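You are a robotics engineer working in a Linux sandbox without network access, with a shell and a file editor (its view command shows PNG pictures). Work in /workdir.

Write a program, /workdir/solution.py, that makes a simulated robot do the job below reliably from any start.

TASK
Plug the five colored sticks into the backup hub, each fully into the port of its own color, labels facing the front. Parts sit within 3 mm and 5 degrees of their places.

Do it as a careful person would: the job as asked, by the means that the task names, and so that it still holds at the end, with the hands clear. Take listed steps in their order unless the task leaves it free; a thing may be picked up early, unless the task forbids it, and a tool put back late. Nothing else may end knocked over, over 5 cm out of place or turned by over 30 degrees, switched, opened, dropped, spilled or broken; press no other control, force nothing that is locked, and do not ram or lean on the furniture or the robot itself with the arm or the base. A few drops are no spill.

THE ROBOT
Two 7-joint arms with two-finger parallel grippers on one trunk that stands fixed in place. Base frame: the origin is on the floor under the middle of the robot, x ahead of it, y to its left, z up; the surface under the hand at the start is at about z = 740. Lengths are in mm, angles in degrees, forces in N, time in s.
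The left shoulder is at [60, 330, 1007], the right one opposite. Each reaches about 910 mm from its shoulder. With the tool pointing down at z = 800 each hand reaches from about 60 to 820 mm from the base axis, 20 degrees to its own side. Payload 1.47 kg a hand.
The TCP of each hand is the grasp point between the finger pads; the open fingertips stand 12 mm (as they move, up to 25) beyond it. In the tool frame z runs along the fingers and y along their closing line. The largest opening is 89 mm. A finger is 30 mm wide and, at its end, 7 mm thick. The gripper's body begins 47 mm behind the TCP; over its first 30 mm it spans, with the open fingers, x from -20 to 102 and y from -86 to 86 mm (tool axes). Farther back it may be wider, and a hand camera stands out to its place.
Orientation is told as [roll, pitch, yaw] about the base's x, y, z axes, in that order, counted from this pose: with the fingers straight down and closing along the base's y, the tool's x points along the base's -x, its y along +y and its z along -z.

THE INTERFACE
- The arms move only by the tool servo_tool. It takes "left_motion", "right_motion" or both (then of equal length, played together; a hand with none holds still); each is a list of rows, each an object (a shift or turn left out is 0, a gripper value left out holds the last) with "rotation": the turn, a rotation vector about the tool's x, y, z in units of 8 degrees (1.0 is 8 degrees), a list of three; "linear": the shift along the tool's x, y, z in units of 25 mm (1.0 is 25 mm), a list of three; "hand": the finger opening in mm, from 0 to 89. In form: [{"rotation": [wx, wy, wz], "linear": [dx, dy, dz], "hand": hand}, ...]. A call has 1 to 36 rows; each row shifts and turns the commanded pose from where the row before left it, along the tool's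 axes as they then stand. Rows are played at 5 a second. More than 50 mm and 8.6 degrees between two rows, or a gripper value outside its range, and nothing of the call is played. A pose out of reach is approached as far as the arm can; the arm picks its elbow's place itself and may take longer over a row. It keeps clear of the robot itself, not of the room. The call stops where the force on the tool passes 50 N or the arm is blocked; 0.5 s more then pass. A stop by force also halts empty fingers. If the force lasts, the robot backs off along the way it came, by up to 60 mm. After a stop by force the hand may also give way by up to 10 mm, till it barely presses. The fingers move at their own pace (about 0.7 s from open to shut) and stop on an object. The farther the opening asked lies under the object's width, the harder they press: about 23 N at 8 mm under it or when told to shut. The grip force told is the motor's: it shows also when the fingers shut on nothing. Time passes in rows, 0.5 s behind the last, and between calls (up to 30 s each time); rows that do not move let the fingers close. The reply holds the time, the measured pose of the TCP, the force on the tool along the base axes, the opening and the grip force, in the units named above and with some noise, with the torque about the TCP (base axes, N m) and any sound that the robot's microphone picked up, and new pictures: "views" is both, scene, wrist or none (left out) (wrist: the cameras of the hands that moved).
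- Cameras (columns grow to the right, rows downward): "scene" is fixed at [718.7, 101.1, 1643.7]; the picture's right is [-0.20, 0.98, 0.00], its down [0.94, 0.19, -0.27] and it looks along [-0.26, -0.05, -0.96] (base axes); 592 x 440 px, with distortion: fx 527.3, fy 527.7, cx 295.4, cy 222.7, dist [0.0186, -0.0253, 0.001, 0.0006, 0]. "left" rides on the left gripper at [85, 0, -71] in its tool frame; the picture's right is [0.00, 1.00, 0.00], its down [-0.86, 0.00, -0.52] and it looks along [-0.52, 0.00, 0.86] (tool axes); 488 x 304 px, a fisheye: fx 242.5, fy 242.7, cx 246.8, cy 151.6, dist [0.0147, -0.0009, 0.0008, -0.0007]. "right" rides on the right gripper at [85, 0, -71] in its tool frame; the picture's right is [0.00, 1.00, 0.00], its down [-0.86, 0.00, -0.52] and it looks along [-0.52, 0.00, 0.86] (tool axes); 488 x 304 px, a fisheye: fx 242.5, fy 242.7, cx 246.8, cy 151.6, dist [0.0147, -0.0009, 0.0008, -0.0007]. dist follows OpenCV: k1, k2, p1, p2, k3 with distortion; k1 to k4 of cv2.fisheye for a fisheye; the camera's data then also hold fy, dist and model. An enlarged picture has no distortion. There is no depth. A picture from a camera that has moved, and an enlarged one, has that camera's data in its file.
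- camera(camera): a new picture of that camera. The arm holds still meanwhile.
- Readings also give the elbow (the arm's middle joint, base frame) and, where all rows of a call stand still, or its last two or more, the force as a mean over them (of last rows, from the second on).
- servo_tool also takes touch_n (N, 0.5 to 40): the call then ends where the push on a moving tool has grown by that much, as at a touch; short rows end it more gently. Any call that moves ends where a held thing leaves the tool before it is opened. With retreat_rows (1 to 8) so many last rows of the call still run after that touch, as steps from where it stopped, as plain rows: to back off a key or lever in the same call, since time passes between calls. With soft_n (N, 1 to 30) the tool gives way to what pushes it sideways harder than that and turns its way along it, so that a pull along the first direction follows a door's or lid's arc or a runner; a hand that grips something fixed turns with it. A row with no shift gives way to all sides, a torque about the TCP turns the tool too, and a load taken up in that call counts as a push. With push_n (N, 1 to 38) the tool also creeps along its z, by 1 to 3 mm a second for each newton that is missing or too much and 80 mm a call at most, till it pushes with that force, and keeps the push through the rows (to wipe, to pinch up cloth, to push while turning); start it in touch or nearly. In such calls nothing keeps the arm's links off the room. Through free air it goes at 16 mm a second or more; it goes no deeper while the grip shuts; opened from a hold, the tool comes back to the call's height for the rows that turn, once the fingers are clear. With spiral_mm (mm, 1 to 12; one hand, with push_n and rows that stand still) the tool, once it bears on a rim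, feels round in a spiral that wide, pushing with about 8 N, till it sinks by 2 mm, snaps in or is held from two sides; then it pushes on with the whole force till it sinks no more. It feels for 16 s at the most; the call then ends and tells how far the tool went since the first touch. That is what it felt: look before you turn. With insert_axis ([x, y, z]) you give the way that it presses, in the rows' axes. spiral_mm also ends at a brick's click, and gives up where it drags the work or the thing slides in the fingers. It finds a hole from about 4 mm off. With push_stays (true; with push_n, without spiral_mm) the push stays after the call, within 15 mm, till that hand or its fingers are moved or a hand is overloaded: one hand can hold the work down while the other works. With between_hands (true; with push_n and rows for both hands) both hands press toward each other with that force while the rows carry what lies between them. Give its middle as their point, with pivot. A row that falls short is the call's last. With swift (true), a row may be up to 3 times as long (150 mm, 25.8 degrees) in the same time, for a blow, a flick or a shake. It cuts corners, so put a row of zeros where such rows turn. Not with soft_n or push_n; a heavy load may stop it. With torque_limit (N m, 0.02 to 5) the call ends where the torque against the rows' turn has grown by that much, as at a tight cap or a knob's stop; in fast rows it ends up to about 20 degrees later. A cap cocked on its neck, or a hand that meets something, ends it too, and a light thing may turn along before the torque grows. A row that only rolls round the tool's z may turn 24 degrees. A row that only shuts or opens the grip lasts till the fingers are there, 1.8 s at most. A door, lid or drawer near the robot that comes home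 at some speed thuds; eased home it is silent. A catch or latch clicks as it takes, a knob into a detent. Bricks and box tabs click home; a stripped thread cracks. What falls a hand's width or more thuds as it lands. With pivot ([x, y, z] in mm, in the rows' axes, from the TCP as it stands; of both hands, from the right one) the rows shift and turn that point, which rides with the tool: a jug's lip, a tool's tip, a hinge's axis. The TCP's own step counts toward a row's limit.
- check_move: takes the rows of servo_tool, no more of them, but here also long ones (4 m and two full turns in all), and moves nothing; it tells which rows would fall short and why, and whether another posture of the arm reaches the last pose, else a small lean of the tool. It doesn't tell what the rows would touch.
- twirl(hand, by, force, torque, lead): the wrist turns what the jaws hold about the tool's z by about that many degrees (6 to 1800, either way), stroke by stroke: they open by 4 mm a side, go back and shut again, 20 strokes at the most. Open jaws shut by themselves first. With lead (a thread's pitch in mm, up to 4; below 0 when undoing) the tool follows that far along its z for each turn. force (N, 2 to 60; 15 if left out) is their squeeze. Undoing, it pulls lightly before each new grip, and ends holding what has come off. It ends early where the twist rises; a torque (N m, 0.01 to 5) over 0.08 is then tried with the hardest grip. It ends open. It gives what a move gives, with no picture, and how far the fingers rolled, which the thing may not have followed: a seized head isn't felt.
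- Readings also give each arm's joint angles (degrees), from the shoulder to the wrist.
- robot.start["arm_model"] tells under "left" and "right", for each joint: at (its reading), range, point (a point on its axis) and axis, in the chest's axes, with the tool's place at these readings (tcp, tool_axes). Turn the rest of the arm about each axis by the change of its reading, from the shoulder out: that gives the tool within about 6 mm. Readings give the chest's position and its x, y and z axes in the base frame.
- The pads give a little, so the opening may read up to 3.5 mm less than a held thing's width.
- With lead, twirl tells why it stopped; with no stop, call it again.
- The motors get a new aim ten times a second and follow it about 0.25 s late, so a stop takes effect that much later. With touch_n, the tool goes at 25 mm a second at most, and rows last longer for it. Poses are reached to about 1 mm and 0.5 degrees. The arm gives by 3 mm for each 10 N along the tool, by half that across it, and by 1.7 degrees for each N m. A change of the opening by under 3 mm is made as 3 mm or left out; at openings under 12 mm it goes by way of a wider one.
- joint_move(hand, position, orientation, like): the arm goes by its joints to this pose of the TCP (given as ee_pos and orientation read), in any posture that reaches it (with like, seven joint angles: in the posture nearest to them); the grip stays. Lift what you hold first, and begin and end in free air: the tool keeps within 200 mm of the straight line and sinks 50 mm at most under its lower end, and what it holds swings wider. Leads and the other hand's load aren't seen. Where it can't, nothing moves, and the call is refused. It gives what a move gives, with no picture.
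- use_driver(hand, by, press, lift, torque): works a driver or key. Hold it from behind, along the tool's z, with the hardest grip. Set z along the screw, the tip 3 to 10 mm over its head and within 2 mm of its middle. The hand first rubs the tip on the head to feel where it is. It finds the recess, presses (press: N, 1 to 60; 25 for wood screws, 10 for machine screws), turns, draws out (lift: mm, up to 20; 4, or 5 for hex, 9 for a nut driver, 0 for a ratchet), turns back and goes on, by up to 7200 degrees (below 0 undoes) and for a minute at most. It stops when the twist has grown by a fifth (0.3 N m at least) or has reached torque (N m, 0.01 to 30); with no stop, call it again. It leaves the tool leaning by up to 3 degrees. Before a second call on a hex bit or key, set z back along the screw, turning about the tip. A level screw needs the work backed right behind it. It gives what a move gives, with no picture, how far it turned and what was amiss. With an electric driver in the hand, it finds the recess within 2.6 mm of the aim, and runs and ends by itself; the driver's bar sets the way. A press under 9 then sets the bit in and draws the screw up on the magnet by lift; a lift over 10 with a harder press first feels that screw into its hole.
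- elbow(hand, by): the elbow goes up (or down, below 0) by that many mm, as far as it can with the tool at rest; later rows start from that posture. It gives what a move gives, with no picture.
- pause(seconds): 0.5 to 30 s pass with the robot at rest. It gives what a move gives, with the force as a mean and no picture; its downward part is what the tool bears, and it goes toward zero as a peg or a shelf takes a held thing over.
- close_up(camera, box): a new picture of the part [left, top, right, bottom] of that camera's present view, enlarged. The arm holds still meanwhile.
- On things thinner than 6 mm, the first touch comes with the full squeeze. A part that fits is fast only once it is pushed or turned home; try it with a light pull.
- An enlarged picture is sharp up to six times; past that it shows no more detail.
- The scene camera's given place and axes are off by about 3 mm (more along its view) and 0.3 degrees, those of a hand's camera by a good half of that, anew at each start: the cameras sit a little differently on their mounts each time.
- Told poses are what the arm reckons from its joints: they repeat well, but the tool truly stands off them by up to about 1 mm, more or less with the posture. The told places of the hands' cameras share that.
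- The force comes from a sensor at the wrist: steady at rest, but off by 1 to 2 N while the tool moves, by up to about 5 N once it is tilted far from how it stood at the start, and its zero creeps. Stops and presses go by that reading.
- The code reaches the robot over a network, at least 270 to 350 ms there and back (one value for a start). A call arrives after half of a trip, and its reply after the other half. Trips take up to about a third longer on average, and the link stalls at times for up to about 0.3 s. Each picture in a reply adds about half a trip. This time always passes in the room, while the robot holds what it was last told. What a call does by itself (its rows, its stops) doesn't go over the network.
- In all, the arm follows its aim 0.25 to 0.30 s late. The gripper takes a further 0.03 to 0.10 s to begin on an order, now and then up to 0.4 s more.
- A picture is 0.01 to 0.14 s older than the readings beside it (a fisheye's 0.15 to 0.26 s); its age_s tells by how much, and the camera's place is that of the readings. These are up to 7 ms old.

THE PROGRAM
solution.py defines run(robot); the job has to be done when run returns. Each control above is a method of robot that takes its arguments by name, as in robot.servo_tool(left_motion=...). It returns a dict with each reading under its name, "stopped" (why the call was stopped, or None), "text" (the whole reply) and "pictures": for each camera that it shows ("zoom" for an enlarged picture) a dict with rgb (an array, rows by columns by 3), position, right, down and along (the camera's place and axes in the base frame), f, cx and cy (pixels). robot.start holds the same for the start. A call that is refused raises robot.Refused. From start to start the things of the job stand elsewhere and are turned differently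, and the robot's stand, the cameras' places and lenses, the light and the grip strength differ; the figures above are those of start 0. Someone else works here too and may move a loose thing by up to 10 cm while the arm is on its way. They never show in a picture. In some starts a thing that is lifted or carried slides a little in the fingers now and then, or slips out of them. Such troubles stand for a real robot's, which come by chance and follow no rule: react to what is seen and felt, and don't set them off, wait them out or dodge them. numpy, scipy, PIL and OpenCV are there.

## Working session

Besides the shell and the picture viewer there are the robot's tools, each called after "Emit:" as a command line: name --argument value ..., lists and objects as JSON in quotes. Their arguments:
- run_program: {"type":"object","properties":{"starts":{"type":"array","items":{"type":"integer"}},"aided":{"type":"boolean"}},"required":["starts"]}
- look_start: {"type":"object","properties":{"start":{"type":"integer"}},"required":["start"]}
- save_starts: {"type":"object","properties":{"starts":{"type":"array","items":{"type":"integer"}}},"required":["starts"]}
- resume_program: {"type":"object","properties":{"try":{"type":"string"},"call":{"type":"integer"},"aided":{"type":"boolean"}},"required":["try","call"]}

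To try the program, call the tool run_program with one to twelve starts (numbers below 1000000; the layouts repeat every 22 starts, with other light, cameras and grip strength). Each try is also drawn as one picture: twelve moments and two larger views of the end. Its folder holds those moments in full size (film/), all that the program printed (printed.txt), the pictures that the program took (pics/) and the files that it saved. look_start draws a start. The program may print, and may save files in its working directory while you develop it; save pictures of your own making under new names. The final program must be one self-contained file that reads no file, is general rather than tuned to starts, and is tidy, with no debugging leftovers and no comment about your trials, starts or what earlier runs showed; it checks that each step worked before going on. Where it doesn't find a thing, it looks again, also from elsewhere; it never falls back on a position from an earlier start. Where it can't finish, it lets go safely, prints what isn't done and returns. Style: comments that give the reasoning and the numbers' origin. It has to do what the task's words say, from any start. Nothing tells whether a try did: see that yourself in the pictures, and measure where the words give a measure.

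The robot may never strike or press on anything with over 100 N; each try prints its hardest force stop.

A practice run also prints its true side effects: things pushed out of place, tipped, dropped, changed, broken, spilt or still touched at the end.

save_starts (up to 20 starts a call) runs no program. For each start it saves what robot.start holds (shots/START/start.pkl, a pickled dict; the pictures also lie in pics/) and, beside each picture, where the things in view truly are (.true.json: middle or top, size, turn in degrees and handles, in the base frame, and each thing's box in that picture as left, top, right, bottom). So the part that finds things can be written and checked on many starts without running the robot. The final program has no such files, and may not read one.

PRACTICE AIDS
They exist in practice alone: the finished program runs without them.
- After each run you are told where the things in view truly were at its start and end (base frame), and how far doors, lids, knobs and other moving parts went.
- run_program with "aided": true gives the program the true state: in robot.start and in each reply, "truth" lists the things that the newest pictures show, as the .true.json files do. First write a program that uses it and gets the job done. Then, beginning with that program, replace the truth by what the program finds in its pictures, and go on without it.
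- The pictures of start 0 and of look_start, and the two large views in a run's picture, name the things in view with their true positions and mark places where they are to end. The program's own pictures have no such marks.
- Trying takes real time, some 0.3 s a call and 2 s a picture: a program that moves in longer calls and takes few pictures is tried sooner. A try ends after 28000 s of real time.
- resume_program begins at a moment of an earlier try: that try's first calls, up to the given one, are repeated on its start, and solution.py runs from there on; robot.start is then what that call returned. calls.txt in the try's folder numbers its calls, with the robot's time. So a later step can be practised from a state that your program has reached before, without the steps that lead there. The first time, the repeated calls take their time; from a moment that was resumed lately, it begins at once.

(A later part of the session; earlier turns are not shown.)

```bash
cd /workdir/dev; cat p2_stick.py
```

```text
# ---------------------------------------------------------------------------------------
# Finding a stick, however it stands or lies
# ---------------------------------------------------------------------------------------
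def tint(rgb, color):
    """0 to 1: how much pixels look like that color's plastic.

    The plastic's saturation is over 0.5, in glare about 0.25.
    """
    hue, pale = COLORS[color]
    r, g, b = np.moveaxis(rgb, -1, 0)
    chroma = (r - (g + b) / 2 + 0.866j * (g - b)) / (np.maximum(np.maximum(r, g), b) + 8.0)
    chroma = chroma * np.exp(-1j * np.radians(hue))
    return np.clip((chroma.real - 1.1 * np.abs(chroma.imag) - pale) / (0.1 + pale), 0.0, 1.0)


ON_PLUG, ON_BODY, ON_PAPER = range(3)
Edges = namedtuple("Edges", "point way first_face second_face out radius kind")


def edge_model():
    """Points along the stick's edges, in its frame.

    An edge shows where just one of its two faces is turned to the camera; a paper's edge
    has one face only. `out` points away from the plastic.
    """
    def spread(half):
        count = max(3, round(half / 2))
        return (np.arange(count) + 0.5) / count * 2 - 1

    rows = []
    parts = ((0 * Z, BODY, ROUNDING, ON_BODY), (TIP + Z * PLUG[2], PLUG, 0 * Z, ON_PLUG))
    for (middle, half, radii, kind), i, a, b in product(parts, range(3), (-1, 1), (-1, 1)):
        way, first, second = np.roll(np.eye(3), -i, axis=0) * [[1], [a], [b]]
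        core = half - radii[i]
        for t in spread(core[i]):
            point = middle + (way * t + first + second) * core
            if kind == ON_BODY or point[2] < -BODY[2] - 1:
                rows.append((point, way, first, second, first + second, radii[i], kind))
    for middle, half, face in (LABEL, STRIP):
        for (i, j), side in product(permutations(np.flatnonzero(half)), (-1, 1)):
            way, outward = np.eye(3)[i], side * np.eye(3)[j]
            rows += [(middle + (way * t + outward) * half, way, face, 0 * Z, -outward, 0, ON_PAPER)
                     for t in spread(half[i])]
    return Edges(*(np.array(column, float) for column in zip(*rows)))


ALL_EDGES = edge_model()
# The edges that run from one broad face to the other.
CROSS_EDGES = Edges(*(column[ALL_EDGES.way[:, 1] != 0] for column in ALL_EDGES))


def first_guesses():
    """Axes from which a fit will reach any pose: upright, leaning and lying, flat or on edge."""
    guesses = [turn(Z * yaw) for yaw in (0, 45, 90, 135)]
    for tilt, yaws in ((45, range(0, 360, 45)), (90, range(0, 180, 30))):
        guesses += [turn(Z * yaw) @ turn(X * tilt) @ turn(Z * roll)
                    for yaw in yaws for roll in (0, 90)]
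    return guesses


def levelled(stick):
    """The nearest pose in which the stick rests on a face or stands."""
    up = stick.R[:, np.argmax(np.abs(stick.R[2]))]
    up = up * np.sign(up[2])
    return Pose(stick.p, turn(unit(np.cross(up, Z)) * angle_between(up, Z)) @ stick.R)


class Sighting:
    """Pictures of the stick of one color, and the things that may hide parts of it."""

    def __init__(self, views, color, blockers, edges=ALL_EDGES):
        self.views, self.color, self.blockers, self.edges = views, color, blockers, edges

    def profiles(self, view, stick, offsets):
        """Places, normals and kinds of the edge points in sight, and the colors across them."""
        edges = self.edges
        rays = unit(stick.local(view.eye) - edges.point)
        a, b = np.sum(rays * edges.first_face, axis=1), np.sum(rays * edges.second_face, axis=1)
        normals = unit(np.cross(edges.way, rays))
        normals *= np.sign(np.sum(normals * edges.out, axis=1))[:, None]
        points = stick.at(edges.point + normals * edges.radius[:, None])
        seen = np.where(edges.kind == ON_PAPER, a > 0.3, (a > 0) != (b > 0))
        seen &= (edges.kind != ON_PLUG) | ~hidden(view.eye, points, [Box(stick, BODY)])
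        # An edge that rests on something must not count as hidden by it.
        seen[seen] = view.sees((points + 2.0 * rays @ stick.R.T)[seen], self.blockers)
        points, ways, normals = points[seen], edges.way[seen] @ stick.R.T, normals[seen] @ stick.R.T
        lines = points[:, None] + offsets[:, None] * normals[:, None]
        colors = np.mean([view.colors(lines + t * ways[:, None]) for t in (-0.7, 0, 0.7)], axis=0)
        return points, normals, edges.kind[seen], colors

    def find_edges(self, stick, reach):
        """Places, normals and kinds, how far off the best edge within reach lies, and its worth."""
        steps = np.arange(-10, 11)
        step = reach / 10
        side = int(np.ceil(max(1.6, reach / 3) / step))     # samples that tell each side's tint
        offsets = step * np.arange(-10 - side, 11 + side)
        points, normals, kinds, colors = (np.concatenate(parts) for parts in zip(
            *(self.profiles(view, stick, offsets) for view in self.views)))
        at = steps + 10 + side
        root = np.sqrt(colors + 4.0)
        before, slope, after = (norm(root[:, k + 1] - root[:, k - 1]) / (2 * min(step, 0.25))
                                for k in (at - 1, at, at + 1))
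        sums = np.pad(np.cumsum(tint(colors, self.color), axis=1), ((0, 0), (1, 0))) / side
        drop = (sums[:, at] - sums[:, at - side]) - (sums[:, at + side + 1] - sums[:, at + 1])
        # Glare and mirrored wood can grey the plastic, so a plain edge still counts for a little.
        worth = np.where(kinds[:, None] == ON_PLUG, 0.25, 0.2 + 0.8 * np.clip(drop, -0.25, 1.0))
        worth *= slope / (slope + 2.0) * (slope >= np.maximum(before, after))
        best = np.argmax(worth * np.exp(-(steps / 10) ** 2), axis=1)
        a, b, c, worth = (m[np.arange(len(best)), best] for m in (before, slope, after, worth))
        share = np.clip(0.5 * (a - c) / np.minimum(a - 2 * b + c, -1e-6), -0.5, 0.5)
        return points, normals, kinds, (steps[best] + share) * step, worth

    def fit(self, stick, reaches, body_only=False, free=(1,) * 6):
        """Move the model till its edges lie on the pictures', searching ever less widely.

        `free` tells along and about which of its own axes the stick may move.
        """
        for reach in reaches:
            points, normals, kinds, offsets, worth = self.find_edges(stick, reach)
            if body_only:
                worth = worth * (kinds == ON_BODY)
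            # A turn is measured by how far it moves a point 15 mm from the middle.
            normals = normals @ stick.R
            rows = np.hstack([normals, np.cross(stick.local(points), normals) / 15.0]) * free
            change = np.zeros(6)
            for scale in (1.0, 0.4, 0.2):
                weights = worth / (1 + ((rows @ change - offsets) / (scale * reach)) ** 2)
                change = np.linalg.solve(rows.T @ (rows * weights[:, None]) + 0.05 * np.eye(6),
                                         rows.T @ (weights * offsets))
            stick = stick * Pose(change[:3], turn(np.degrees(change[3:] / 15.0)))
        return stick

    def support(self, stick, slack):
        """For each edge point in sight, 0 to 1: whether an edge lies within `slack` of it."""
        _, _, kinds, offsets, worth = self.find_edges(stick, 3 * slack)
        enough = np.where(kinds == ON_PLUG, 0.2, 0.45)
        return np.clip(worth / enough, 0.0, 1.0) * np.exp(-(offsets / slack) ** 2)

    def score(self, stick, slack):
        """An edge that should show and doesn't counts against a pose."""
        return np.sum(self.support(stick, slack) - 0.3)

    def best_flip(self, stick, slack):
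        """The body looks the same turned by halves; label, strip and plug tell which way it is."""
        flips = [Pose(stick.p, stick.R * signs)
                 for signs in ((1, 1, 1), (-1, -1, 1), (1, -1, -1), (-1, 1, -1))]
        return max(flips, key=lambda flip: self.score(flip, slack))

    def refine(self, stick):
        """The pose to a fraction of a millimetre, from one that is a few off."""
        stick = self.best_flip(self.fit(stick, (5, 3, 2), body_only=True), 1.2)
        return self.best_flip(self.fit(stick, (3, 2, 1.5, 1)), 0.6)

    def certain(self, stick):
        """Any dark line can lend the model edges; only the stick has its color inside them."""
        _, _, kinds, offsets, worth = self.find_edges(stick, 1.5)
        colored = (kinds != ON_PLUG) & (worth > 0.25) & (np.abs(offsets) < 1.0)
        if len(kinds): dbg('    certain', self.color, len(kinds), 'sup %.2f col %.2f' % (self.support(stick, 0.6).mean(), colored.mean()), 'flips', [round(self.score(Pose(stick.p, stick.R * s), 0.6)) for s in ((1, 1, 1), (-1, -1, 1), (1, -1, -1), (-1, 1, -1))])  #D
        return len(kinds) >= 45 and colored.mean() > 0.2 and self.support(stick, 0.6).mean() > 0.4

    def recognize(self, places, solids):
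        """The likeliest pose near any of the places, with no idea of the stick's turn."""
        def best(sticks, slack, count):
            def rated(stick):
                # A stick is not inside the table, the hub or the rack; a tag looks as if it were.
                middles = stick.at(np.vstack([np.diag(BODY), -np.diag(BODY)]))
                sunk = -min(box_distance(box, middles).min() for box in solids)
                return self.score(stick, slack) - 10.0 * max(0.0, sunk - 2.0 - slack)
            return sorted(sticks, key=rated, reverse=True)[:count]

        found = []
        for place in places:
            rough = best([self.fit(Pose(place, axes), (12, 8, 6, 4), body_only=True)
                          for axes in first_guesses()], 1.2, 4)
            # The label's edge can pass for the body's end, and dark sides leave the roll in doubt.
            rough += [self.fit(levelled(stick).shifted(stick.R[:, 2] * by), (6, 4, 3), True)
                      for stick in rough for by in (-13.0, 0.0, 13.0)]
            found += [self.refine(stick) for stick in best(rough, 1.2, 6)]
        return best(found, 0.6, 1)[0]

    def tinted_places(self, middle, reach, count):
        """Places where the most room has the stick's color from all sides, best first."""
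        step = 4.0
        points = np.stack([plane_grid(level_pose(*middle[:2], z, 0.0), (reach, reach), step)
                           for z in np.arange(TABLE_Z + 3, HUB_Z + 60, step)])
        tints = np.array([[tint(view.colors(layer), self.color) for layer in points]
                          for view in self.views])
        some = tints.max(axis=0) > 0.3
        seen = np.array([view.sees(points[some], self.blockers) for view in self.views])
        volume = np.zeros(some.shape)
        volume[some] = ((tints[:, some] * seen).sum(axis=0) / np.maximum(seen.sum(axis=0), 2)) ** 3
        density = gaussian_filter(volume, 8.0 / step, mode="constant")
        places = []
        while len(places) < count and density.max() > 0.008:
            # The label parts the color in two; the middle of both parts is the stick's.
            near = norm(points - points[np.unravel_index(np.argmax(density), density.shape)]) < 42
            places.append(np.average(points[near], axis=0, weights=volume[near] + 1e-9))
            density[near] = 0.0
        return places


def slide_in_fingers(view, color, stick):
    """How far a stick held by its faces has slid from where it should be; None if unclear.

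    The camera looks in between the pads. They mirror the stick's color, so only its ends and
    the ends of its strip are used. They tell a slide; a stick that has turned fits none.
    """
    sighting = Sighting([view], color, [], CROSS_EDGES)
    guess = max((stick.shifted(-stick.R[:, 2] * slide) for slide in np.arange(-6.0, 29.0, 0.5)),
                key=lambda guess: sighting.score(guess, 0.8))
    slid = sighting.fit(guess, (1.2, 1.0), free=(0, 0, 1, 0, 0, 0))
    support = sighting.support(slid, 0.8)
    dbg('    fingers', color, 'slid %.1f' % -stick.local(slid.p)[2], 'n', len(support), 'mean %.2f' % support.mean())  #D
    return -stick.local(slid.p)[2] if len(support) and support.mean() > 0.3 else None
```

```bash
cd /workdir/dev; cat p3_arm.py p4_plan.py
```

```text
# ---------------------------------------------------------------------------------------
# One arm with its gripper and camera
# ---------------------------------------------------------------------------------------
DOWN = np.diag([-1.0, 1.0, -1.0])       # the tool's axes at orientation [0, 0, 0]
STILL = {"linear": [0.0, 0.0, 0.0], "rotation": [0.0, 0.0, 0.0]}
ROW_MM, ROW_DEGREES, ROWS_PER_CALL = 25.0, 8.0, 36
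WIDE = 89.0

# From the arm's model: the wrist's axis lies 247 mm behind the TCP and 76 mm aside, and
# upper arm and forearm together span 649 mm. The rest is kept as a margin.
WRIST_BEHIND, WRIST_ASIDE, SPAN = 247.0, 76.0, 634.0
# With the camera ahead, these joint angles leave every joint near the middle of its range.
# The last joint goes to 175, and the arm's own bearing takes up to about 60 of that.
EASY_JOINTS, TWIST = [0.0, -26.0, 0.0, 136.0, 0.0, 70.0, 0.0], 105.0


class Mishap(Exception):
    """A step's check failed."""


def require(condition, otherwise):
    if not condition:
        raise Mishap(otherwise)


def tool_axes(yaw, lean=0.0):
    """Fingers down, the camera toward the heading `yaw`, the fingers leaning that way too."""
    return turn(Z * (yaw + 180.0)) @ turn(Y * lean) @ DOWN


def backed(tcp, by):
    return tcp.shifted(-tcp.R[:, 2] * by)


def fingertips(opening):
    """How far the tips stand beyond the TCP: the links swing them from 12 to 25 as they shut."""
    return 25.0 - 13.0 * (opening / WIDE) ** 2.5


def gripper_boxes(tcp, opening):
    """The gripper as boxes: housing, wrist and camera; pads, their backing bars and links."""
    tip, inner = fingertips(opening), opening / 2
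    boxes = [box_in(tcp, [0, 0, -72], [26, 54, 27]), box_in(tcp, [-5, 0, -165], [52, 56, 85]),
             box_in(tcp, [88, 0, -82], [20, 20, 24])]
    for side in (-1, 1):
        boxes += [box_in(tcp, [0, side * (inner + 3.5), tip - 20], [15, 3.5, 20]),
                  box_in(tcp, [0, side * (inner + 10.5), tip - 24], [8.5, 3.5, 17]),
                  box_in(tcp, [0, side * (inner + 13), tip - 47], [15, 12, 8]),
                  box_in(tcp, [0, side * (inner + 27), tip - 66], [15, 25, 13])]
    return boxes


class Arm:
    def __init__(self, robot, side):
        self.robot, self.side = robot, side
        self.sign = 1.0 if side == "left" else -1.0
        self.shoulder = np.array([60.0, 330.0 * self.sign, 1007.0])
        # Off to its own side and high: out of the scene camera's and the other arm's way.
        self.parking = Pose(np.array([400.0, self.shoulder[1], 1000.0]), tool_axes(0.0))
        self.mount, self.bias = np.zeros(6), np.zeros(3)
        self.held = None        # the pose of the stick in the tool's frame
        self.read(robot.start)
        self.aim = self.tcp     # the commanded pose, from which the next row starts
        self.lens = robot.start["pictures"][side]
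        self.camera_in_tool = self.tcp.inverse() * View(self.lens).pose

    def read(self, reply):
        told = {key[len(self.side) + 1:]: value for key, value in reply.items()
                if key.startswith(self.side + "_")}
        axes = Rotation.from_euler("xyz", told["orientation"], degrees=True).as_matrix() @ DOWN
        self.tcp = Pose(np.array(told["ee_pos"], float) + self.bias, axes)
        self.opening = told["opening"]
        self.cut_short = bool(reply["stopped"]) or "out of reach" in reply["text"]
        self.snapped = "snap" in reply["text"]
        self.force = np.array(told["ft_force"], float); self.joints = told["joint angles"]  #D
        if self.cut_short and 'as much as was asked' not in reply['text']: dbg('    STOP', self.side, self.tcp.p, self.opening, [l[:150] for l in reply['text'].split('\n') if 'stopped' in l or 'reach' in l])  #D

    def span(self, tcp):
        """How far shoulder and wrist would be apart with the tool there."""
        z = tcp.R[:, 2]
        reach = tcp.p - WRIST_BEHIND * z - self.shoulder
        return np.hypot(reach @ z, norm(reach - (reach @ z) * z) - WRIST_ASIDE)

    def reaches(self, *poses):
        return all(self.span(tcp) <= SPAN and angle_between(tcp.R[:, 2], -Z) <= 62.0
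                   and abs(turn_between(tool_axes(0.0), tcp.R)[2]) <= TWIST for tcp in poses)

    def boxes(self, tcp=None):
        """The hand and what it holds, as they stand or with the tool at `tcp`."""
        tcp = tcp or self.tcp
        load = [] if self.held is None else stick_boxes(tcp * self.held)
        return gripper_boxes(tcp, self.opening) + load

    # ---- moving

    def play(self, rows, **options):
        """Play rows; True if they ran through."""
        for first in range(0, len(rows), ROWS_PER_CALL):
            motion = {self.side + "_motion": rows[first:first + ROWS_PER_CALL]}
            self.read(self.robot.servo_tool(**motion, **options))
            if self.cut_short:
                self.aim = self.tcp
                return False
        return True

    def move(self, *goals, step=40.0, **options):
        """Go in straight lines through the goals, `step` mm a row; True if it got there."""
        rows = []
        for start, goal in zip((self.aim, *goals), goals):
            rotation = turn_between(start.R, goal.R)
            count = int(np.ceil(max(norm(goal.p - start.p) / step, norm(rotation) / ROW_DEGREES)))
            for k in range(count):
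                shift = (goal.p - start.p) @ between(start, goal, k / count).R
                rows.append({"linear": (shift / count / ROW_MM).tolist(),
                             "rotation": (rotation / count / ROW_DEGREES).tolist()})
        if not self.play(rows, **options):
            return False
        distance, angle = apart(self.tcp, goals[-1])
        arrived = distance < 5.0 and angle < 3.0
        self.aim = goals[-1] if arrived else self.tcp
        if not arrived: dbg('    NOT ARRIVED', self.side, distance, angle)  #D
        return arrived

    def travel(self, goal, obstacles):
        """Go straight if the way is clear, else up, across and down, as low as can be."""
        def room(tcp):
            return clearance(self.boxes(tcp), obstacles)

        def clear(path):
            for a, b in zip(path, path[1:]):
                count = int(max(np.divide(apart(a, b), (10.0, 5.0)))) + 1
                if any(room(between(a, b, (k + 1) / count)) < margin for k in range(count)):
                    return False
            return True

        start = self.aim
        margin = min(12.0, room(start), room(goal)) - 1.0
        top = max(start.p[2], goal.p[2])
        for height in (None, top, top + 20.0, top + 45.0, top + 80.0, top + 120.0):
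            path = [tcp.shifted(Z * ((height or tcp.p[2]) - tcp.p[2])) for tcp in (start, goal)]
            if apart(start, goal)[1] > 125.0:
                # The short way round could run into the last joint's limit.
                path.insert(1, Pose((path[0].p + path[1].p) / 2, tool_axes(0.0, 12.0)))
            if clear([start, *path, goal]):
                break
        else: dbg('    NO CLEAR PATH', start.p, goal.p, margin)  #D
        # A stick is carried at 125 mm/s, an empty hand goes at 200.
        arrived = self.move(*path, goal, step=40.0 if self.held is None else 25.0)
        self.check_load()
        require(arrived, f"the {self.side} hand did not get to its place")

    def home_in(self, goal):
        """Take out the millimetre by which a pose is missed. Returns the shift that does it."""
        error = goal.p - self.tcp.p
        if norm(error) > 0.4:
            self.move(self.aim.shifted(error))
        return self.aim.p - goal.p

    def press(self, force, way, **options):
        """Push along a way for a second, which is time enough for the force to build up."""
        self.play([STILL] * 5, push_n=force, insert_axis=(way @ self.tcp.R).tolist(), **options)
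        self.aim = self.tcp

    def set_opening(self, opening):
        if abs(opening - self.opening) > 1.0:
            self.play([dict(STILL, hand=float(opening))])

    def check_load(self):
        # No way across a stick is under 12 mm, and the pads give by 3.5 at most.
        require(self.held is None or self.opening > 8.0, "the stick slipped out of the fingers")

    def swing_to_parking(self):
        """Go by the joints, which also unwinds them; from free air only."""
        angles = Rotation.from_matrix(self.parking.R @ DOWN).as_euler("xyz", degrees=True)
        try:
            self.read(self.robot.joint_move(hand=self.side, position=self.parking.p.tolist(),
                                            orientation=angles.tolist(), like=EASY_JOINTS))
            self.aim = self.tcp
        except self.robot.Refused:
            self.move(self.parking)

    def parked(self):
        return max(apart(self.tcp, self.parking)) < 10.0

    # ---- looking

    def view(self):
        reply = self.robot.camera(camera=self.side)
        return View(reply["pictures"][self.side], self.mount, self.bias,
                    gripper_boxes(self.tcp, self.opening))

    def expected_view(self, tcp):
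        """The camera as it would stand with the tool there, for planning."""
        view = View(self.lens, blockers=self.boxes(tcp))
        view.pose = tcp * self.camera_in_tool * Pose(self.mount[:3], turn(self.mount[3:]))
        view.eye = view.pose.p
        return view

    def close_up(self, point, radius):
        """An enlarged picture of what lies within `radius` of the point."""
        view = self.expected_view(self.tcp)
        size = np.array(view.rgb.shape[1::-1])
        # Past six times a picture gains nothing.
        half = np.clip(view.picture["f"] * radius / norm(point - view.eye), size[0] / 12, 120)
        middle = np.clip(view.project(point), half, size - half)
        box = [int(round(v)) for v in (*(middle - half), *(middle + half))]
        reply = self.robot.close_up(camera=self.side, box=box)
        return View(reply["pictures"]["zoom"], self.mount, self.bias, view.blockers)

    def lookouts(self, target):
        """Tool poses from which the camera sees a place from up to four sides.

        At 30 degrees from above, the plastic keeps its color; from straight above it glares.
        With the camera 235 mm over the table the fingers pass over all that stands there.
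        """
        poses = []
        for slants in np.array([(0, -30), (30, 0), (0, 30), (-28, 0)]):
            for share, extra in product((1.0, 0.7, 0.4), (12.0, 20.0, 27.0)):
                eye = np.append(target[:2], TABLE_Z + 235.0)
                eye[:2] -= (eye[2] - target[2]) * np.tan(np.radians(slants * share))
                axes = tool_axes(0.0, slants[0] * share + extra)
                tcp = Pose(eye - axes @ self.camera_in_tool.p, axes)
                if self.reaches(tcp):
                    poses.append(tcp)
                    break
        if len(poses) < 3:
            # Far out, look from nearer by, with the hand leaning more.
            for side in (-70.0, 70.0):
                axes = tool_axes(0.0, 50.0)
                eye = np.array([target[0] - 170.0, target[1] + side, TABLE_Z + 245.0])
                poses.append(Pose(eye - axes @ self.camera_in_tool.p, axes))
        return [tcp for tcp in poses if self.reaches(tcp)]


# ---------------------------------------------------------------------------------------
# Choosing a grip
# ---------------------------------------------------------------------------------------
# The tool's pose in the stick's frame, the stick's width between the pads, the opening on the
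# way in, and a cost: how much less sure this grip is than the best.
Grip = namedtuple("Grip", "tcp width opening cost")
APPROACH = 45.0     # from this far back the open fingers go in straight; they are 40 long
MARGIN = 2.0        # pictures place a stick to about 0.7 mm, and the arm is off by about 1


def top_grips():
    """Grips by the broad faces from the top end: the ones with which a stick is plugged in.

    At a height of 16 the pads hold the upper 31 mm and leave the lower end in the camera's
    sight. The higher ones leave room for the other hand. Leaning lengthens the arm's reach.
    """
    return [Grip(Pose(Z * height, tool_axes(yaw, lean)), 2 * BODY[1], 2 * BODY[1] + 10.0,
                 abs(lean - 6.0) * (1.0 if lean >= 0 else 1.5) + 3.0 * (height - 16.0))
            for yaw, lean, height in product((0, 180), range(-18, 43, 6), (16.0, 22.0, 26.0, 30.0))]


def side_grips():
    """All other grips that hold enough of a stick: by its faces, its edges or its ends."""
    grips = []
    for axis, angle, sign in product(range(3), range(0, 360, 15), (-1, 1)):
        closing = np.eye(3)[axis] * sign
        along = turn(closing * angle) @ np.roll(np.abs(closing), 1)
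        axes = np.column_stack([np.cross(closing, along), closing, along])
        # By the ends, one pad has only the plug's tip to press on.
        by_ends = axis == 2
        half = PLUG if by_ends else BODY
        middle = -Z * PLUG[2] * by_ends
        width = 2 * BODY[axis] + 2 * PLUG[2] * by_ends
        face = np.array(list(product(np.linspace(-0.95, 0.95, 14), repeat=2)))
        face = (np.insert(face, axis, 0.0, axis=1) * half) @ axes
        area = 4 * np.prod(np.delete(half, axis))
        for deep, aside in product((10, 7, 3, 0, -4, -9, -14), (0, -7, 7, -14, 14, -19, 19)):
            touched = area * np.mean((face[:, 2] < deep) & (np.abs(face[:, 0] - aside) < 15.0))
            if touched >= (35.0 if by_ends else 110.0):
                tcp = Pose(middle + axes @ [aside, 0.0, deep - fingertips(width)], axes)
                cost = 40.0 * by_ends + 25.0 * (1.0 - min(touched / 260.0, 1.0)) * (not by_ends)
                grips += [Grip(tcp, width, width + 10.0, cost + 0.2 * abs(aside)),
                          Grip(tcp, width, width + 6.0, cost + 0.2 * abs(aside) + 25.0)]
    return grips


TOP_GRIPS, SIDE_GRIPS = top_grips(), side_grips()


def grip_room(tcp, grip, obstacles):
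    """The narrowest gap that the hand leaves, going in open and shutting."""
    room = clearance(gripper_boxes(tcp, grip.opening) + gripper_boxes(tcp, grip.width), obstacles)
    if room < MARGIN:
        return room
    way_in = [box for by in (12.0, 28.0, APPROACH)
              for box in gripper_boxes(backed(tcp, by), grip.opening)]
    return min(room, clearance(way_in, obstacles))


def can_take(arm, stick, grip, obstacles):
    tcp = stick * grip.tcp
    return (arm.reaches(tcp, tcp.shifted(Z * 40.0), backed(tcp, APPROACH))
            and grip_room(tcp, grip, obstacles) >= MARGIN)


def by_cost(arms, stick, grips):
    """Pairs of arm and grip that come from above, the surest first."""
    def cost(pair):
        arm, grip = pair
        tcp = stick * grip.tcp
        return (grip.cost + 0.4 * angle_between(tcp.R[:, 2], -Z)
                + 0.4 * max(0.0, arm.span(tcp) - 590.0) + 3.0 * arm.parked())
    from_above = [grip for grip in grips if stick.R[2] @ grip.tcp.R[:, 2] < -0.55]
    return sorted(product(arms, from_above), key=cost)


def meeting_pose(giver, grip, place):
    """The stick's pose for passing it on: both hands lean alike, each from its own side."""
    wrist = -grip.tcp.R[:, 2]
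    up, across = unit(wrist + Z), unit(wrist - Z) * giver.sign
    return Pose(place, np.array([np.cross(across, up), across, up]))


def plan_direct(arms, stick, home, obstacles):
    """An arm and a grip that do for both taking the stick and plugging it in, or None."""
    for arm, grip in by_cost(arms, stick, TOP_GRIPS):
        if can_take(arm, home, grip, obstacles) and can_take(arm, stick, grip, obstacles):
            return arm, grip
    return None


def plan_taking_over(taker, stick, home, giver_boxes, obstacles):
    """The grip for taking the stick from the other hand and plugging it in, or None."""
    for grip in sorted(TOP_GRIPS, key=lambda grip: grip.cost):
        if can_take(taker, stick, grip, giver_boxes) and can_take(taker, home, grip, obstacles):
            return grip
    return None


def plan_passing(arms, stick, home, place, obstacles):
    """For a fallen stick: an arm and a grip by the lower end that leave the top to the other."""
    # Pads that reach past the body's middle leave the other hand too little to hold.
    low = [grip for grip in SIDE_GRIPS if grip.width <= 2 * BODY[0]
           and -0.3 < grip.tcp.R[2, 2] < 0.6 and grip.tcp.at(Z * 20.0)[2] < -10.0]
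    for giver, grip in by_cost(arms, stick, low):
        meeting = meeting_pose(giver, grip, place)
        if giver.reaches(meeting * grip.tcp) and can_take(giver, stick, grip, obstacles):
            taker = next(arm for arm in arms if arm is not giver)
            # Two arms differ by more than one arm errs: keep 1.5 mm more.
            boxes = [Box(box.pose, box.half + 1.5)
                     for box in gripper_boxes(meeting * grip.tcp, grip.width)]
            if plan_taking_over(taker, meeting, home, boxes, obstacles):
                return giver, grip
    return None


def plan_lifting(arms, stick, obstacles):
    """Any arm and grip that get the stick out of where it is, or None."""
    return next(((arm, grip) for arm, grip in by_cost(arms, stick, SIDE_GRIPS)
                 if can_take(arm, stick, grip, obstacles)), None)
```

```bash
cd /workdir/dev; cat p5_job.py
```

```text
# ---------------------------------------------------------------------------------------
# The job
# ---------------------------------------------------------------------------------------
TRIES_PER_ROUND, ROUNDS = 7, 3
# A port takes the plug's first half at about 8 N and snaps at about 15. The hub lies loose,
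# so no more is used than that needs.
TOUCH_N, FEEL_N, PUSH_N = 5.0, 10.0, 24.0
IN_MOUTH = 3.2      # the port's chamfer is 1.5 deep; deeper than twice that, the plug is in


def standing_in(block, place, yaw):
    """The pose of a stick that sits fully in a slot or port."""
    return block * Pose(place - TIP - Z * HOME_DEPTH, turn(Z * yaw))


class Job:
    def __init__(self, robot):
        self.robot = robot
        self.arms = [Arm(robot, "left"), Arm(robot, "right")]
        self.hub = self.rack = None
        self.scene_errors = {}  # how the scene camera misplaces the hub and the rack
        self.ports = {}         # color: the number of its port
        self.other_slots = []   # slots that may hold sticks which are not ours
        self.sticks = {}        # color: where that stick is, or was last
        self.lost = set()       # colors that have to be looked for
        self.done = set()

    # ---- what stands where

    def solids(self):
        blocks = ((self.hub, HUB_SIZE), (self.rack, RACK_SIZE))
        return [TABLE] + [block_under(top, size) for top, size in blocks if top is not None]

    def obstacles(self, but=None):
        """All that stands on the table, but for the stick of one color."""
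        sticks = [standing_in(self.rack, SLOTS[slot], 0.0) for slot in self.other_slots]
        sticks += [stick for color, stick in self.sticks.items()
                   if color != but and color not in self.lost]
        return self.solids() + [box for stick in sticks for box in stick_boxes(stick)]

    def other(self, arm):
        return self.arms[1 - self.arms.index(arm)]

    def around(self, arm, but=None):
        return self.obstacles(but) + gripper_boxes(self.other(arm).tcp, self.other(arm).opening)

    def home(self, color):
        """The stick's pose at the end: in its port, the label toward the hub's front."""
        return standing_in(self.hub, PORTS[self.ports[color]], -90.0)

    def in_its_port(self, color, stick):
        """How far the stick stands out from home, if it is in its port the right way round."""
        home = self.home(color)
        x, y, z = home.local(stick.p)
        fits = np.hypot(x, y) < 3.0 and z < HOME_DEPTH - IN_MOUTH and apart(home, stick)[1] < 10.0
        return z if fits else None

    def set_block(self, name, top):
        """Note a new pose of the hub or the rack; what stands in it or lies on it goes along."""
        old, size = getattr(self, name), HUB_SIZE if name == "hub" else RACK_SIZE
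        for color, stick in self.sticks.items():
            if np.all(np.abs(old.local(stick.p)[:2]) < size[:2] / 2):
                self.sticks[color] = top * old.inverse() * stick
        setattr(self, name, top)

    def free_place(self):
        """A place on the bare table that both hands reach with ease."""
        places = [np.array([x, y, TABLE_Z]) for x, y in product((390, 330, 450), (0, -90, 90))]
        probe = np.array([50.0, 50.0, 20.0])
        return max(places, key=lambda p: clearance([Box(Pose(p, np.eye(3)), probe)],
                                                   self.obstacles()[1:]))

    def park(self, arm, color=None):
        if not arm.parked():
            arm.travel(arm.parking, self.around(arm, color))

    def use(self, arm):
        self.park(self.other(arm))
        return arm

    def nearest_arm(self, place):
        return min(self.arms, key=lambda arm: norm(arm.shoulder - place))

    # ---- looking round

    def look_for_block(self, view, name):
        """The hub or the rack in a picture of the whole table, or None."""
        # A true match meets edges along half the hub's print and most of the rack's outline.
        pattern, z, enough = ((HUB_PRINT, HUB_Z, 0.33) if name == "hub" else
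                              (RACK_PRINT, RACK_Z, 0.6))
        for swing in (12.0, 180.0):
            top, score = find_print(view, pattern, level_pose(620, 0, z, 0), (280, 340), swing)
            dbg('  block', name, top.p, round(heading(top.R[:, 0]), 1), round(score, 2))  #D
            if score > enough:
                return top
        return None

    def locate_blocks(self, color=None):
        """Find the hub and the rack with the scene camera, or else with a hand's."""
        for arm in self.arms:
            self.park(arm, color)
        scene = View(self.robot.camera(camera="scene")["pictures"]["scene"])
        for name in ("hub", "rack"):
            top = self.look_for_block(scene, name)
            if top is not None:
                self.seen_in_scene = {**getattr(self, "seen_in_scene", {}), name: top}
                top = self.scene_errors.get(name, level_pose(0, 0, 0, 0)) * top
            for arm, x in product(self.arms, (420.0, 540.0)):
                if top is None and arm.held is None:
                    lookout = Pose(np.array([x, 110.0 * arm.sign, 960.0]), tool_axes(0.0, 30.0))
                    arm.travel(lookout, self.around(arm))
                    top = self.look_for_block(arm.view(), name)
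                    self.park(arm)
            require(top is not None, f"the {name} was not found")
            self.set_block(name, top)

    def calibrate(self, arm):
        """Measure the hand camera's mounting on the hub's print. Returns the hub and the views."""
        sightings, pictures = [], []
        for yaw, lean in ((-90, 0), (0, 0), (90, 0), (-45, 15), (45, 15)):
            # The fingertips stay 15 mm over any stick in the rack.
            tcp = Pose(self.hub.at([8.0, 0.0, 75.0]), tool_axes(yaw, lean))
            if len(sightings) == 3 or not arm.reaches(tcp):
                continue
            arm.travel(tcp, self.around(arm))
            view = arm.view()
            hub, _ = find_print(view, HUB_PRINT, self.hub, (20, 20), 5.0)
            marks = hub_marks(view, hub, 3.5, [])
            dbg('  cal', arm.side, yaw, hub.p, round(_, 2), len(marks))  #D
            if len(marks) >= 3:
                sightings.append((view.pose, marks))
                pictures.append(view)
        require(len(sightings) >= 2, f"the {arm.side} camera did not find the hub's print")
        mount, hub, error = fit_mount(sightings, hub)
        dbg('  mount', arm.side, mount, hub.p, round(heading(hub.R[:, 0]), 2), round(error, 2))  #D
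        require(error < 0.5, f"the {arm.side} camera's views of the hub disagree")
        arm.mount = mount
        return hub, [View(view.picture, mount, blockers=view.blockers) for view in pictures]

    def read_tags(self, hub, views):
        """Give each color the port whose tag shows it best."""
        def shown(color, tag):
            points = plane_grid(Pose(hub.at(tag), hub.R), (7.0, 14.0), 2.0).reshape(-1, 3)
            tints = [tint(view.colors(points), color)[view.sees(points + Z, [])] for view in views]
            return np.mean(np.concatenate(tints + [[0.0]]))
        table = np.array([[shown(color, tag) for tag in TAGS] for color in COLORS])
        rows, ports = linear_sum_assignment(table, maximize=True)
        dbg('  tags', ports, table[rows, ports], np.sort(table.ravel())[-6].round(2))  #D
        require(np.sort(table[rows, ports])[1] > 0.15, "the tags' colors could not be read")
        self.ports = dict(zip(COLORS, ports))

    def read_rack(self, views):
        """Tell which stick stands in which slot, and which way its label faces."""
        found = [find_print(view, RACK_PRINT, self.rack, (12, 12), 2.5) for view in views]
        rack, score = max(found, key=lambda result: result[1])
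        dbg('  rack', rack.p, round(heading(rack.R[:, 0]), 1), round(score, 2), 'from', self.rack.p)  #D
        if score > 0.5:
            self.rack = rack
        stands = [standing_in(self.rack, slot, 0.0) for slot in SLOTS]
        upper_half = np.array(list(product((-7, 0, 7), (-4, 4), (8, 15, 21))), float)

        def shown(color, slot):
            others = [Box(stand, BODY) for k, stand in enumerate(stands) if k != slot]
            points = stands[slot].at(upper_half)
            tints = [tint(view.colors(points), color)[view.sees(points, others)] for view in views]
            return np.mean(np.concatenate(tints + [[0.0]]))
        table = np.array([[shown(color, slot) for slot in range(len(SLOTS))] for color in COLORS])
        rows, slots = linear_sum_assignment(table, maximize=True)
        dbg('  slots', slots, table[rows, slots], np.sort(table.ravel())[-6].round(2))  #D
        self.other_slots = list(range(len(SLOTS)))
        for color, slot, share in zip(COLORS, slots, table[rows, slots]):
            if share < 0.12:
                continue
            others = self.solids() + [Box(s, BODY) for k, s in enumerate(stands) if k != slot]
            sighting = Sighting(views, color, others)
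            ways = [sighting.fit(standing_in(self.rack, SLOTS[slot], yaw), (4, 3),
                                 free=(1, 1, 0, 0, 0, 0)) for yaw in (0.0, 180.0)]
            self.sticks[color] = max(ways, key=lambda way: sighting.score(way, 1.2))
            self.other_slots.remove(slot)
        self.lost = set(COLORS) - set(self.sticks)

    def survey(self):
        """Learn the table: hub, rack, the cameras' mountings, the tags and the slots."""
        for arm in self.arms:
            arm.swing_to_parking()
            arm.set_opening(2 * BODY[1] + 10.0)
            arm.mount, arm.bias = np.zeros(6), np.zeros(3)
        self.sticks, self.scene_errors = {}, {}
        self.locate_blocks()
        self.other_slots = list(range(len(SLOTS)))
        rack_views = []
        for arm in self.arms:
            hub, views = self.calibrate(self.use(arm))
            if not rack_views:
                self.read_tags(hub, views)
                self.rack = self.rack.shifted(hub.p - self.hub.p)
                self.hub = hub
            # Each arm is off in its own way; the hub makes them agree.
            arm.bias = self.hub.p - hub.p
            arm.tcp, arm.aim = arm.tcp.shifted(arm.bias), arm.aim.shifted(arm.bias)
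            half = min((self.rack.at([0.0, y, 25.0]) for y in (-65.0, 65.0)),
                       key=lambda place: norm(place - arm.shoulder))
            for tcp in arm.lookouts(half)[:3]:
                arm.travel(tcp, self.around(arm))
                rack_views.append(arm.view())
        self.read_rack(rack_views)
        self.scene_errors = {name: getattr(self, name) * top.inverse()
                             for name, top in self.seen_in_scene.items()}

    def search(self, color):
        """Find a stick that is not where it was: near its last place first, then all over."""
        self.locate_blocks()
        middle = (self.hub.p + self.rack.p) / 2
        spots = [self.sticks[color].p] if color in self.sticks else []
        spots += [middle + [x, y, 0.0] for x, y in product((0, -190, 150), (0, -190, 190))]
        obstacles = self.obstacles(color)
        for spot in spots:
            spot = np.append(spot[:2], RACK_Z)
            arm = self.use(self.nearest_arm(spot))
            views = []
            for tcp in arm.lookouts(spot):
                arm.travel(tcp, self.around(arm))
                views.append(arm.view())
            places = views and Sighting(views, color, obstacles).tinted_places(spot, 200.0, 3)
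            dbg('  search', color, spot, len(views), [p.round() for p in places])  #D
            for place in places:
                if self.identify(color, place):
                    return
        raise Mishap("the stick was not found")

    def identify(self, color, place):
        """Look closely at a place; True if the stick is there."""
        arm, obstacles, views = self.use(self.nearest_arm(place)), self.obstacles(color), []
        for tcp in arm.lookouts(place):
            arm.travel(tcp, self.around(arm))
            views.append(arm.close_up(place, 60.0))
        sighting = Sighting(views, color, obstacles)
        places = sighting.tinted_places(place, 45.0, 2) if len(views) >= 2 else []
        if not places:
            return False
        stick = sighting.recognize(places, self.solids())
        dbg('  identify', color, place.round(), len(views), stick.p, stick.R[2], 'truth', self.robot.true(color))  #D
        if not sighting.certain(stick):
            return False
        self.sticks[color] = stick
        self.lost.discard(color)
        return True

    def inspect(self, arm, color, tcp):
        """Measure the stick from two poses just short of a grip, to either side of it.

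        The arm stands much as it will for the grip, so its own errors drop out.
        """
        obstacles, stick, views = self.around(arm, color), self.sticks[color], []
        for back in (70.0, 100.0):
            poses = [backed(tcp, back).shifted(tcp.R[:, 1] * by) for by in range(-66, 67, 22)]
            poses = [pose for pose in poses
                     if arm.reaches(pose) and clearance(arm.boxes(pose), obstacles) > 10.0]
            if len(poses) >= 3:
                break
        require(len(poses) >= 2, "there is no room to look at the stick")
        for pose in sorted((poses[0], poses[-1]), key=lambda pose: norm(pose.p - arm.tcp.p)):
            arm.travel(pose, obstacles + stick_boxes(stick))
            views.append(arm.close_up(stick.p, 45.0))
        sighting = Sighting(views, color, obstacles)
        fit = sighting.refine(stick)
        dbg('  inspect', arm.side, color, fit.p, 'd', fit.p - stick.p, turn_between(stick.R, fit.R), 'truth', self.robot.true(color))  #D
        if not sighting.certain(fit):
            fit = sighting.recognize([stick.p], self.solids())
            require(sighting.certain(fit), "the stick is not where it was")
        # What stands or lies this near to level is level.
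        self.sticks[color] = levelled(fit) if apart(fit, levelled(fit))[1] < 1.5 else fit
        return self.sticks[color]

    # ---- handling a stick

    def grip(self, arm, color, grip):
        """Go in along the fingers and shut them on the stick."""
        stick = self.sticks[color]
        tcp = stick * grip.tcp
        start = backed(tcp, APPROACH)
        arm.set_opening(grip.opening)
        arm.travel(start, self.around(arm))
        trim = arm.home_in(start)
        require(arm.move(tcp.shifted(trim), step=5.0, touch_n=8.0), "the fingers met something")
        before = arm.tcp
        arm.set_opening(0.0)
        dbg('  grip', arm.side, 'err', tcp.local(before.p), tcp.local(arm.tcp.p), 'trim', trim, 'opening', arm.opening, grip.width, arm.force)  #D
        require(-3.5 < arm.opening - grip.width < 2.0, "the fingers did not shut on the stick")
        # The pads bring the stick to their middle and square it; along them it stays as it was.
        slipped = tcp.inverse() * arm.tcp
        in_plane = Pose(slipped.p * [1, 0, 1], turn(Y * turn_between(np.eye(3), slipped.R)))
        arm.held = (grip.tcp * in_plane).inverse()

    def lift(self, arm):
        # Over the depth of a slot it goes gently, in case the stick is caught.
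        free = arm.move(arm.aim.shifted(Z * 14.0), step=5.0, touch_n=15.0)
        arm.check_load()
        require(free, "the stick is caught")
        arm.move(arm.aim.shifted(Z * 16.0), step=16.0)
        arm.check_load()

    def release(self, arm, width):
        arm.set_opening(width + 10.0)
        arm.held = None
        arm.move(backed(arm.aim, APPROACH), step=15.0)

    def lay_down(self, arm, color):
        """Put what the hand holds on the bare table."""
        place = self.free_place()
        # The TCP's height with the fingertips just over the table; a stick hangs 60 lower at most.
        lowest = Pose(place + Z * (fingertips(arm.opening) + 1.5), tool_axes(0.0))
        arm.travel(lowest.shifted(Z * 75.0), self.around(arm, color))
        arm.move(lowest, step=4.0, touch_n=4.0)
        self.sticks[color] = arm.tcp * arm.held
        self.lost.add(color)
        self.release(arm, min(arm.opening + 8.0, WIDE - 10.0))

    def pass_on(self, giver, color, grip):
        """Hand the stick over. Returns the arm that now holds it by its top."""
        taker = self.other(giver)
        meeting = meeting_pose(giver, grip, self.meeting_place())
        giver.travel(meeting * giver.held.inverse(), self.around(giver, color))
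        self.sticks[color] = giver.tcp * giver.held

        def choose():
            boxes = gripper_boxes(giver.tcp, giver.opening)
            top = plan_taking_over(taker, self.sticks[color], self.home(color), boxes,
                                   self.obstacles(color))
            require(top is not None, "the other hand can't get at the stick")
            return top
        taker.set_opening(choose().opening)
        self.inspect(taker, color, self.sticks[color] * choose().tcp)
        self.grip(taker, color, choose())
        self.release(giver, grip.width)
        self.park(giver, color)
        return taker

    def meeting_place(self):
        # High enough for the lower hand's camera, which stands 108 mm off the tool's axis.
        return self.free_place() + Z * 130.0

    def check_fingers(self, arm, color):
        """Measure the stick's place between the pads, where it may have slid."""
        arm.check_load()
        expected = arm.tcp * arm.held
        view = arm.close_up(expected.at(-Z * 4.0), 34.0)
        view.blockers = []
        slide = slide_in_fingers(view, color, expected)
        require(slide is not None, "the stick sits crooked in the fingers")
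        if abs(slide) > 1.0:
            arm.held = arm.held * Pose(-Z * slide, np.eye(3))

    def over_port(self, arm, color, height):
        """The tool's pose with the plug's tip that high over its port."""
        return self.home(color).shifted(Z * (HOME_DEPTH + height)) * arm.held.inverse()

    def sight_port(self, arm, color):
        """Bring the stick near its port and measure the hub anew from there; True if seen."""
        number, obstacles = self.ports[color], self.around(arm, color)
        port, tag = PORTS[number], TAGS[number]
        hover = self.over_port(arm, color, 18.0)
        away = -unit(hover.R[:, 0] * [1, 1, 0])

        def marks_seen(tcp):
            view = arm.expected_view(tcp)
            return sum(sees_mark(view, self.hub, middle, size, obstacles)
                       for middle, size in ((port, PORT_SIZE), (tag, TAG_SIZE)))
        poses = [hover.shifted(away * back + self.hub.R[:, 0] * front + Z * up)
                 for back, front, up in ((10, 0, 0), (0, 0, 0), (25, 36, 0), (45, 36, 0),
                                         (65, 36, 0), (25, 0, 42), (50, 0, 42), (0, 0, 42))]
        poses = [tcp for tcp in poses
                 if arm.reaches(tcp) and clearance(arm.boxes(tcp), obstacles) > 7.0]
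        arm.travel(max(poses, key=marks_seen, default=hover), obstacles)
        view = arm.close_up(self.hub.at((port + tag) / 2), 45.0)
        marks = hub_marks(view, self.hub, 4.0, obstacles[1:])
        if not marks:
            return False
        hub = fit_hub(view, self.hub, marks)
        error = np.abs(mark_errors(view.pose, hub, marks)).max()
        # The next port looks just the same: the tag's color tells them apart.
        points = plane_grid(Pose(hub.at(tag), hub.R), (7.0, 14.0), 2.0).reshape(-1, 3)
        tints = tint(view.colors(points), color)[view.sees(points + Z, obstacles[1:])]
        dbg('  port', color, 'marks', len(marks), 'd', hub.at(port) - self.hub.at(port), 'err %.2f' % error, 'tint %.2f' % (tints.mean() if len(tints) else -1), 'from', arm.tcp.p - hover.p)  #D
        if error > 1.2 or (len(tints) > 30 and tints.mean() < 0.08):
            return False
        self.set_block("hub", hub)
        return True

    def depth(self, arm):
        return HUB_Z - (arm.tcp * arm.held).at(TIP)[2]

    def enter_port(self, arm, color):
        """Lower the plug into the port's mouth, feeling for it if need be; True if it is in."""
        if not self.sight_port(arm, color):
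            self.locate_blocks(color)
            require(self.sight_port(arm, color), "the port can't be made out")
        self.check_fingers(arm, color)
        start = self.over_port(arm, color, 5.0)
        require(arm.reaches(start), "the stick sits too crooked in the fingers")
        arm.travel(start, self.around(arm, color))
        arm.home_in(start)
        e = arm.tcp.p - start.p  #D
        arm.move(arm.aim.shifted(-Z * 12.0), step=1.5, touch_n=TOUCH_N)
        arm.check_load()
        dbg('  touch', 'err', e, (arm.tcp.p - start.p)[:2], 'depth %.1f' % self.depth(arm))  #D
        if self.depth(arm) < IN_MOUTH + 1.0:
            arm.press(FEEL_N, -Z)
            dbg('  feel depth %.1f' % self.depth(arm), arm.force)  #D
        if self.depth(arm) < IN_MOUTH:
            # A stick that slid on the way down stops the hand just as early as a miss does.
            self.check_fingers(arm, color)
        if self.depth(arm) < IN_MOUTH:
            arm.press(PUSH_N, -Z, spiral_mm=4.0)
            dbg('  SPIRAL depth %.1f' % self.depth(arm), (arm.tcp.p - start.p)[:2], arm.force, arm.snapped)  #D
        arm.check_load()
        return self.depth(arm) >= IN_MOUTH

    def insert(self, arm, color):
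        for _ in range(3):
            if self.enter_port(arm, color):
                return
            arm.move(arm.aim.shifted(Z * 18.0), step=6.0)
        raise Mishap("the plug did not find the port")

    def push_home(self, arm, color):
        """Push the stick home, let go, and see how it stands."""
        for force in (PUSH_N, PUSH_N + 8.0):
            if self.depth(arm) < HOME_DEPTH - 1.5 or not arm.snapped:
                arm.press(force, -Z)
                dbg('  push depth %.1f' % self.depth(arm), arm.force, arm.snapped)  #D
            if arm.snapped or self.depth(arm) > HOME_DEPTH - 1.0:
                break
        self.sticks[color], tcp = self.home(color), arm.tcp
        self.release(arm, 2 * BODY[1])
        self.inspect(arm, color, tcp)

    def advance(self, color):
        """Take the stick one step on from however it is now."""
        stick, home, obstacles = self.sticks[color], self.home(color), self.obstacles(color)
        plans = (lambda stick: plan_direct(self.arms, stick, home, obstacles),
                 lambda stick: plan_passing(self.arms, stick, home, self.meeting_place(), obstacles),
                 lambda stick: plan_lifting(self.arms, stick, obstacles))
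        kind, plan = next(((k, plan) for k, make in enumerate(plans) if (plan := make(stick))), (3, None))
        require(plan is not None, "no grip gets at the stick")
        arm, grip = plan
        dbg('plan', color, ('direct', 'pass', 'lift')[kind], arm.side, 'w', grip.width, grip.opening, 'tcp', grip.tcp.p, 'z', grip.tcp.R[:, 2], 'span %.0f' % arm.span(stick * grip.tcp), 't', self.robot.t)  #D
        self.use(arm).set_opening(grip.opening)
        seen = self.inspect(arm, color, stick * grip.tcp)
        if apart(seen, stick)[1] > 15.0 or not can_take(arm, seen, grip, obstacles):
            dbg('  replan')  #D
            return
        proud = kind == 0 and self.in_its_port(color, seen) is not None
        self.grip(arm, color, grip)
        if not proud:
            self.lift(arm)
            if kind == 2:
                self.lay_down(arm, color)
                return
            if kind == 1:
                arm = self.pass_on(arm, color, grip)
            self.insert(arm, color)
        self.push_home(arm, color)

    def recover(self, color):
        """After a mishap: empty the hands safely and get them into free air."""
        for arm in self.arms:
            if arm.held is not None:
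                self.sticks[color] = arm.tcp * arm.held
            if arm.held is None or arm.opening <= 8.0:
                arm.held = None
                arm.set_opening(min(max(arm.opening, 2 * BODY[1]) + 6.0, WIDE))
                if not arm.parked():
                    arm.move(backed(arm.aim, APPROACH), step=15.0)
        self.lost.add(color)
        for arm in self.arms:
            if arm.held is not None:
                self.use(arm).move(arm.aim.shifted(Z * 25.0), step=8.0)
                self.lay_down(arm, color)

    def seated(self, color):
        if color in self.lost:
            return False
        # Short of the snap a stick stands 4.5 mm out; the pictures tell its height to about 1.
        out = self.in_its_port(color, self.sticks[color])
        return out is not None and out < 2.3

    def plug(self, color):
        for _ in range(TRIES_PER_ROUND):
            try:
                if color in self.lost:
                    self.search(color)
                if self.seated(color):
                    return
                self.advance(color)
            except Mishap as mishap:
                print(f"{color} stick: {mishap}")
                dbg('MISHAP', color, mishap, 't', self.robot.t)  #D
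                self.recover(color)

    def do(self):
        self.survey()
        for color in sorted(COLORS, key=self.ports.get):
            self.plug(color)
        for arm in self.arms:
            self.park(arm)


def run(robot):
    robot = Rec(robot)  #D
    job = Job(robot)
    job.do()
    dbg('END', [c for c in COLORS if job.seated(c)], robot.t)  #D
```

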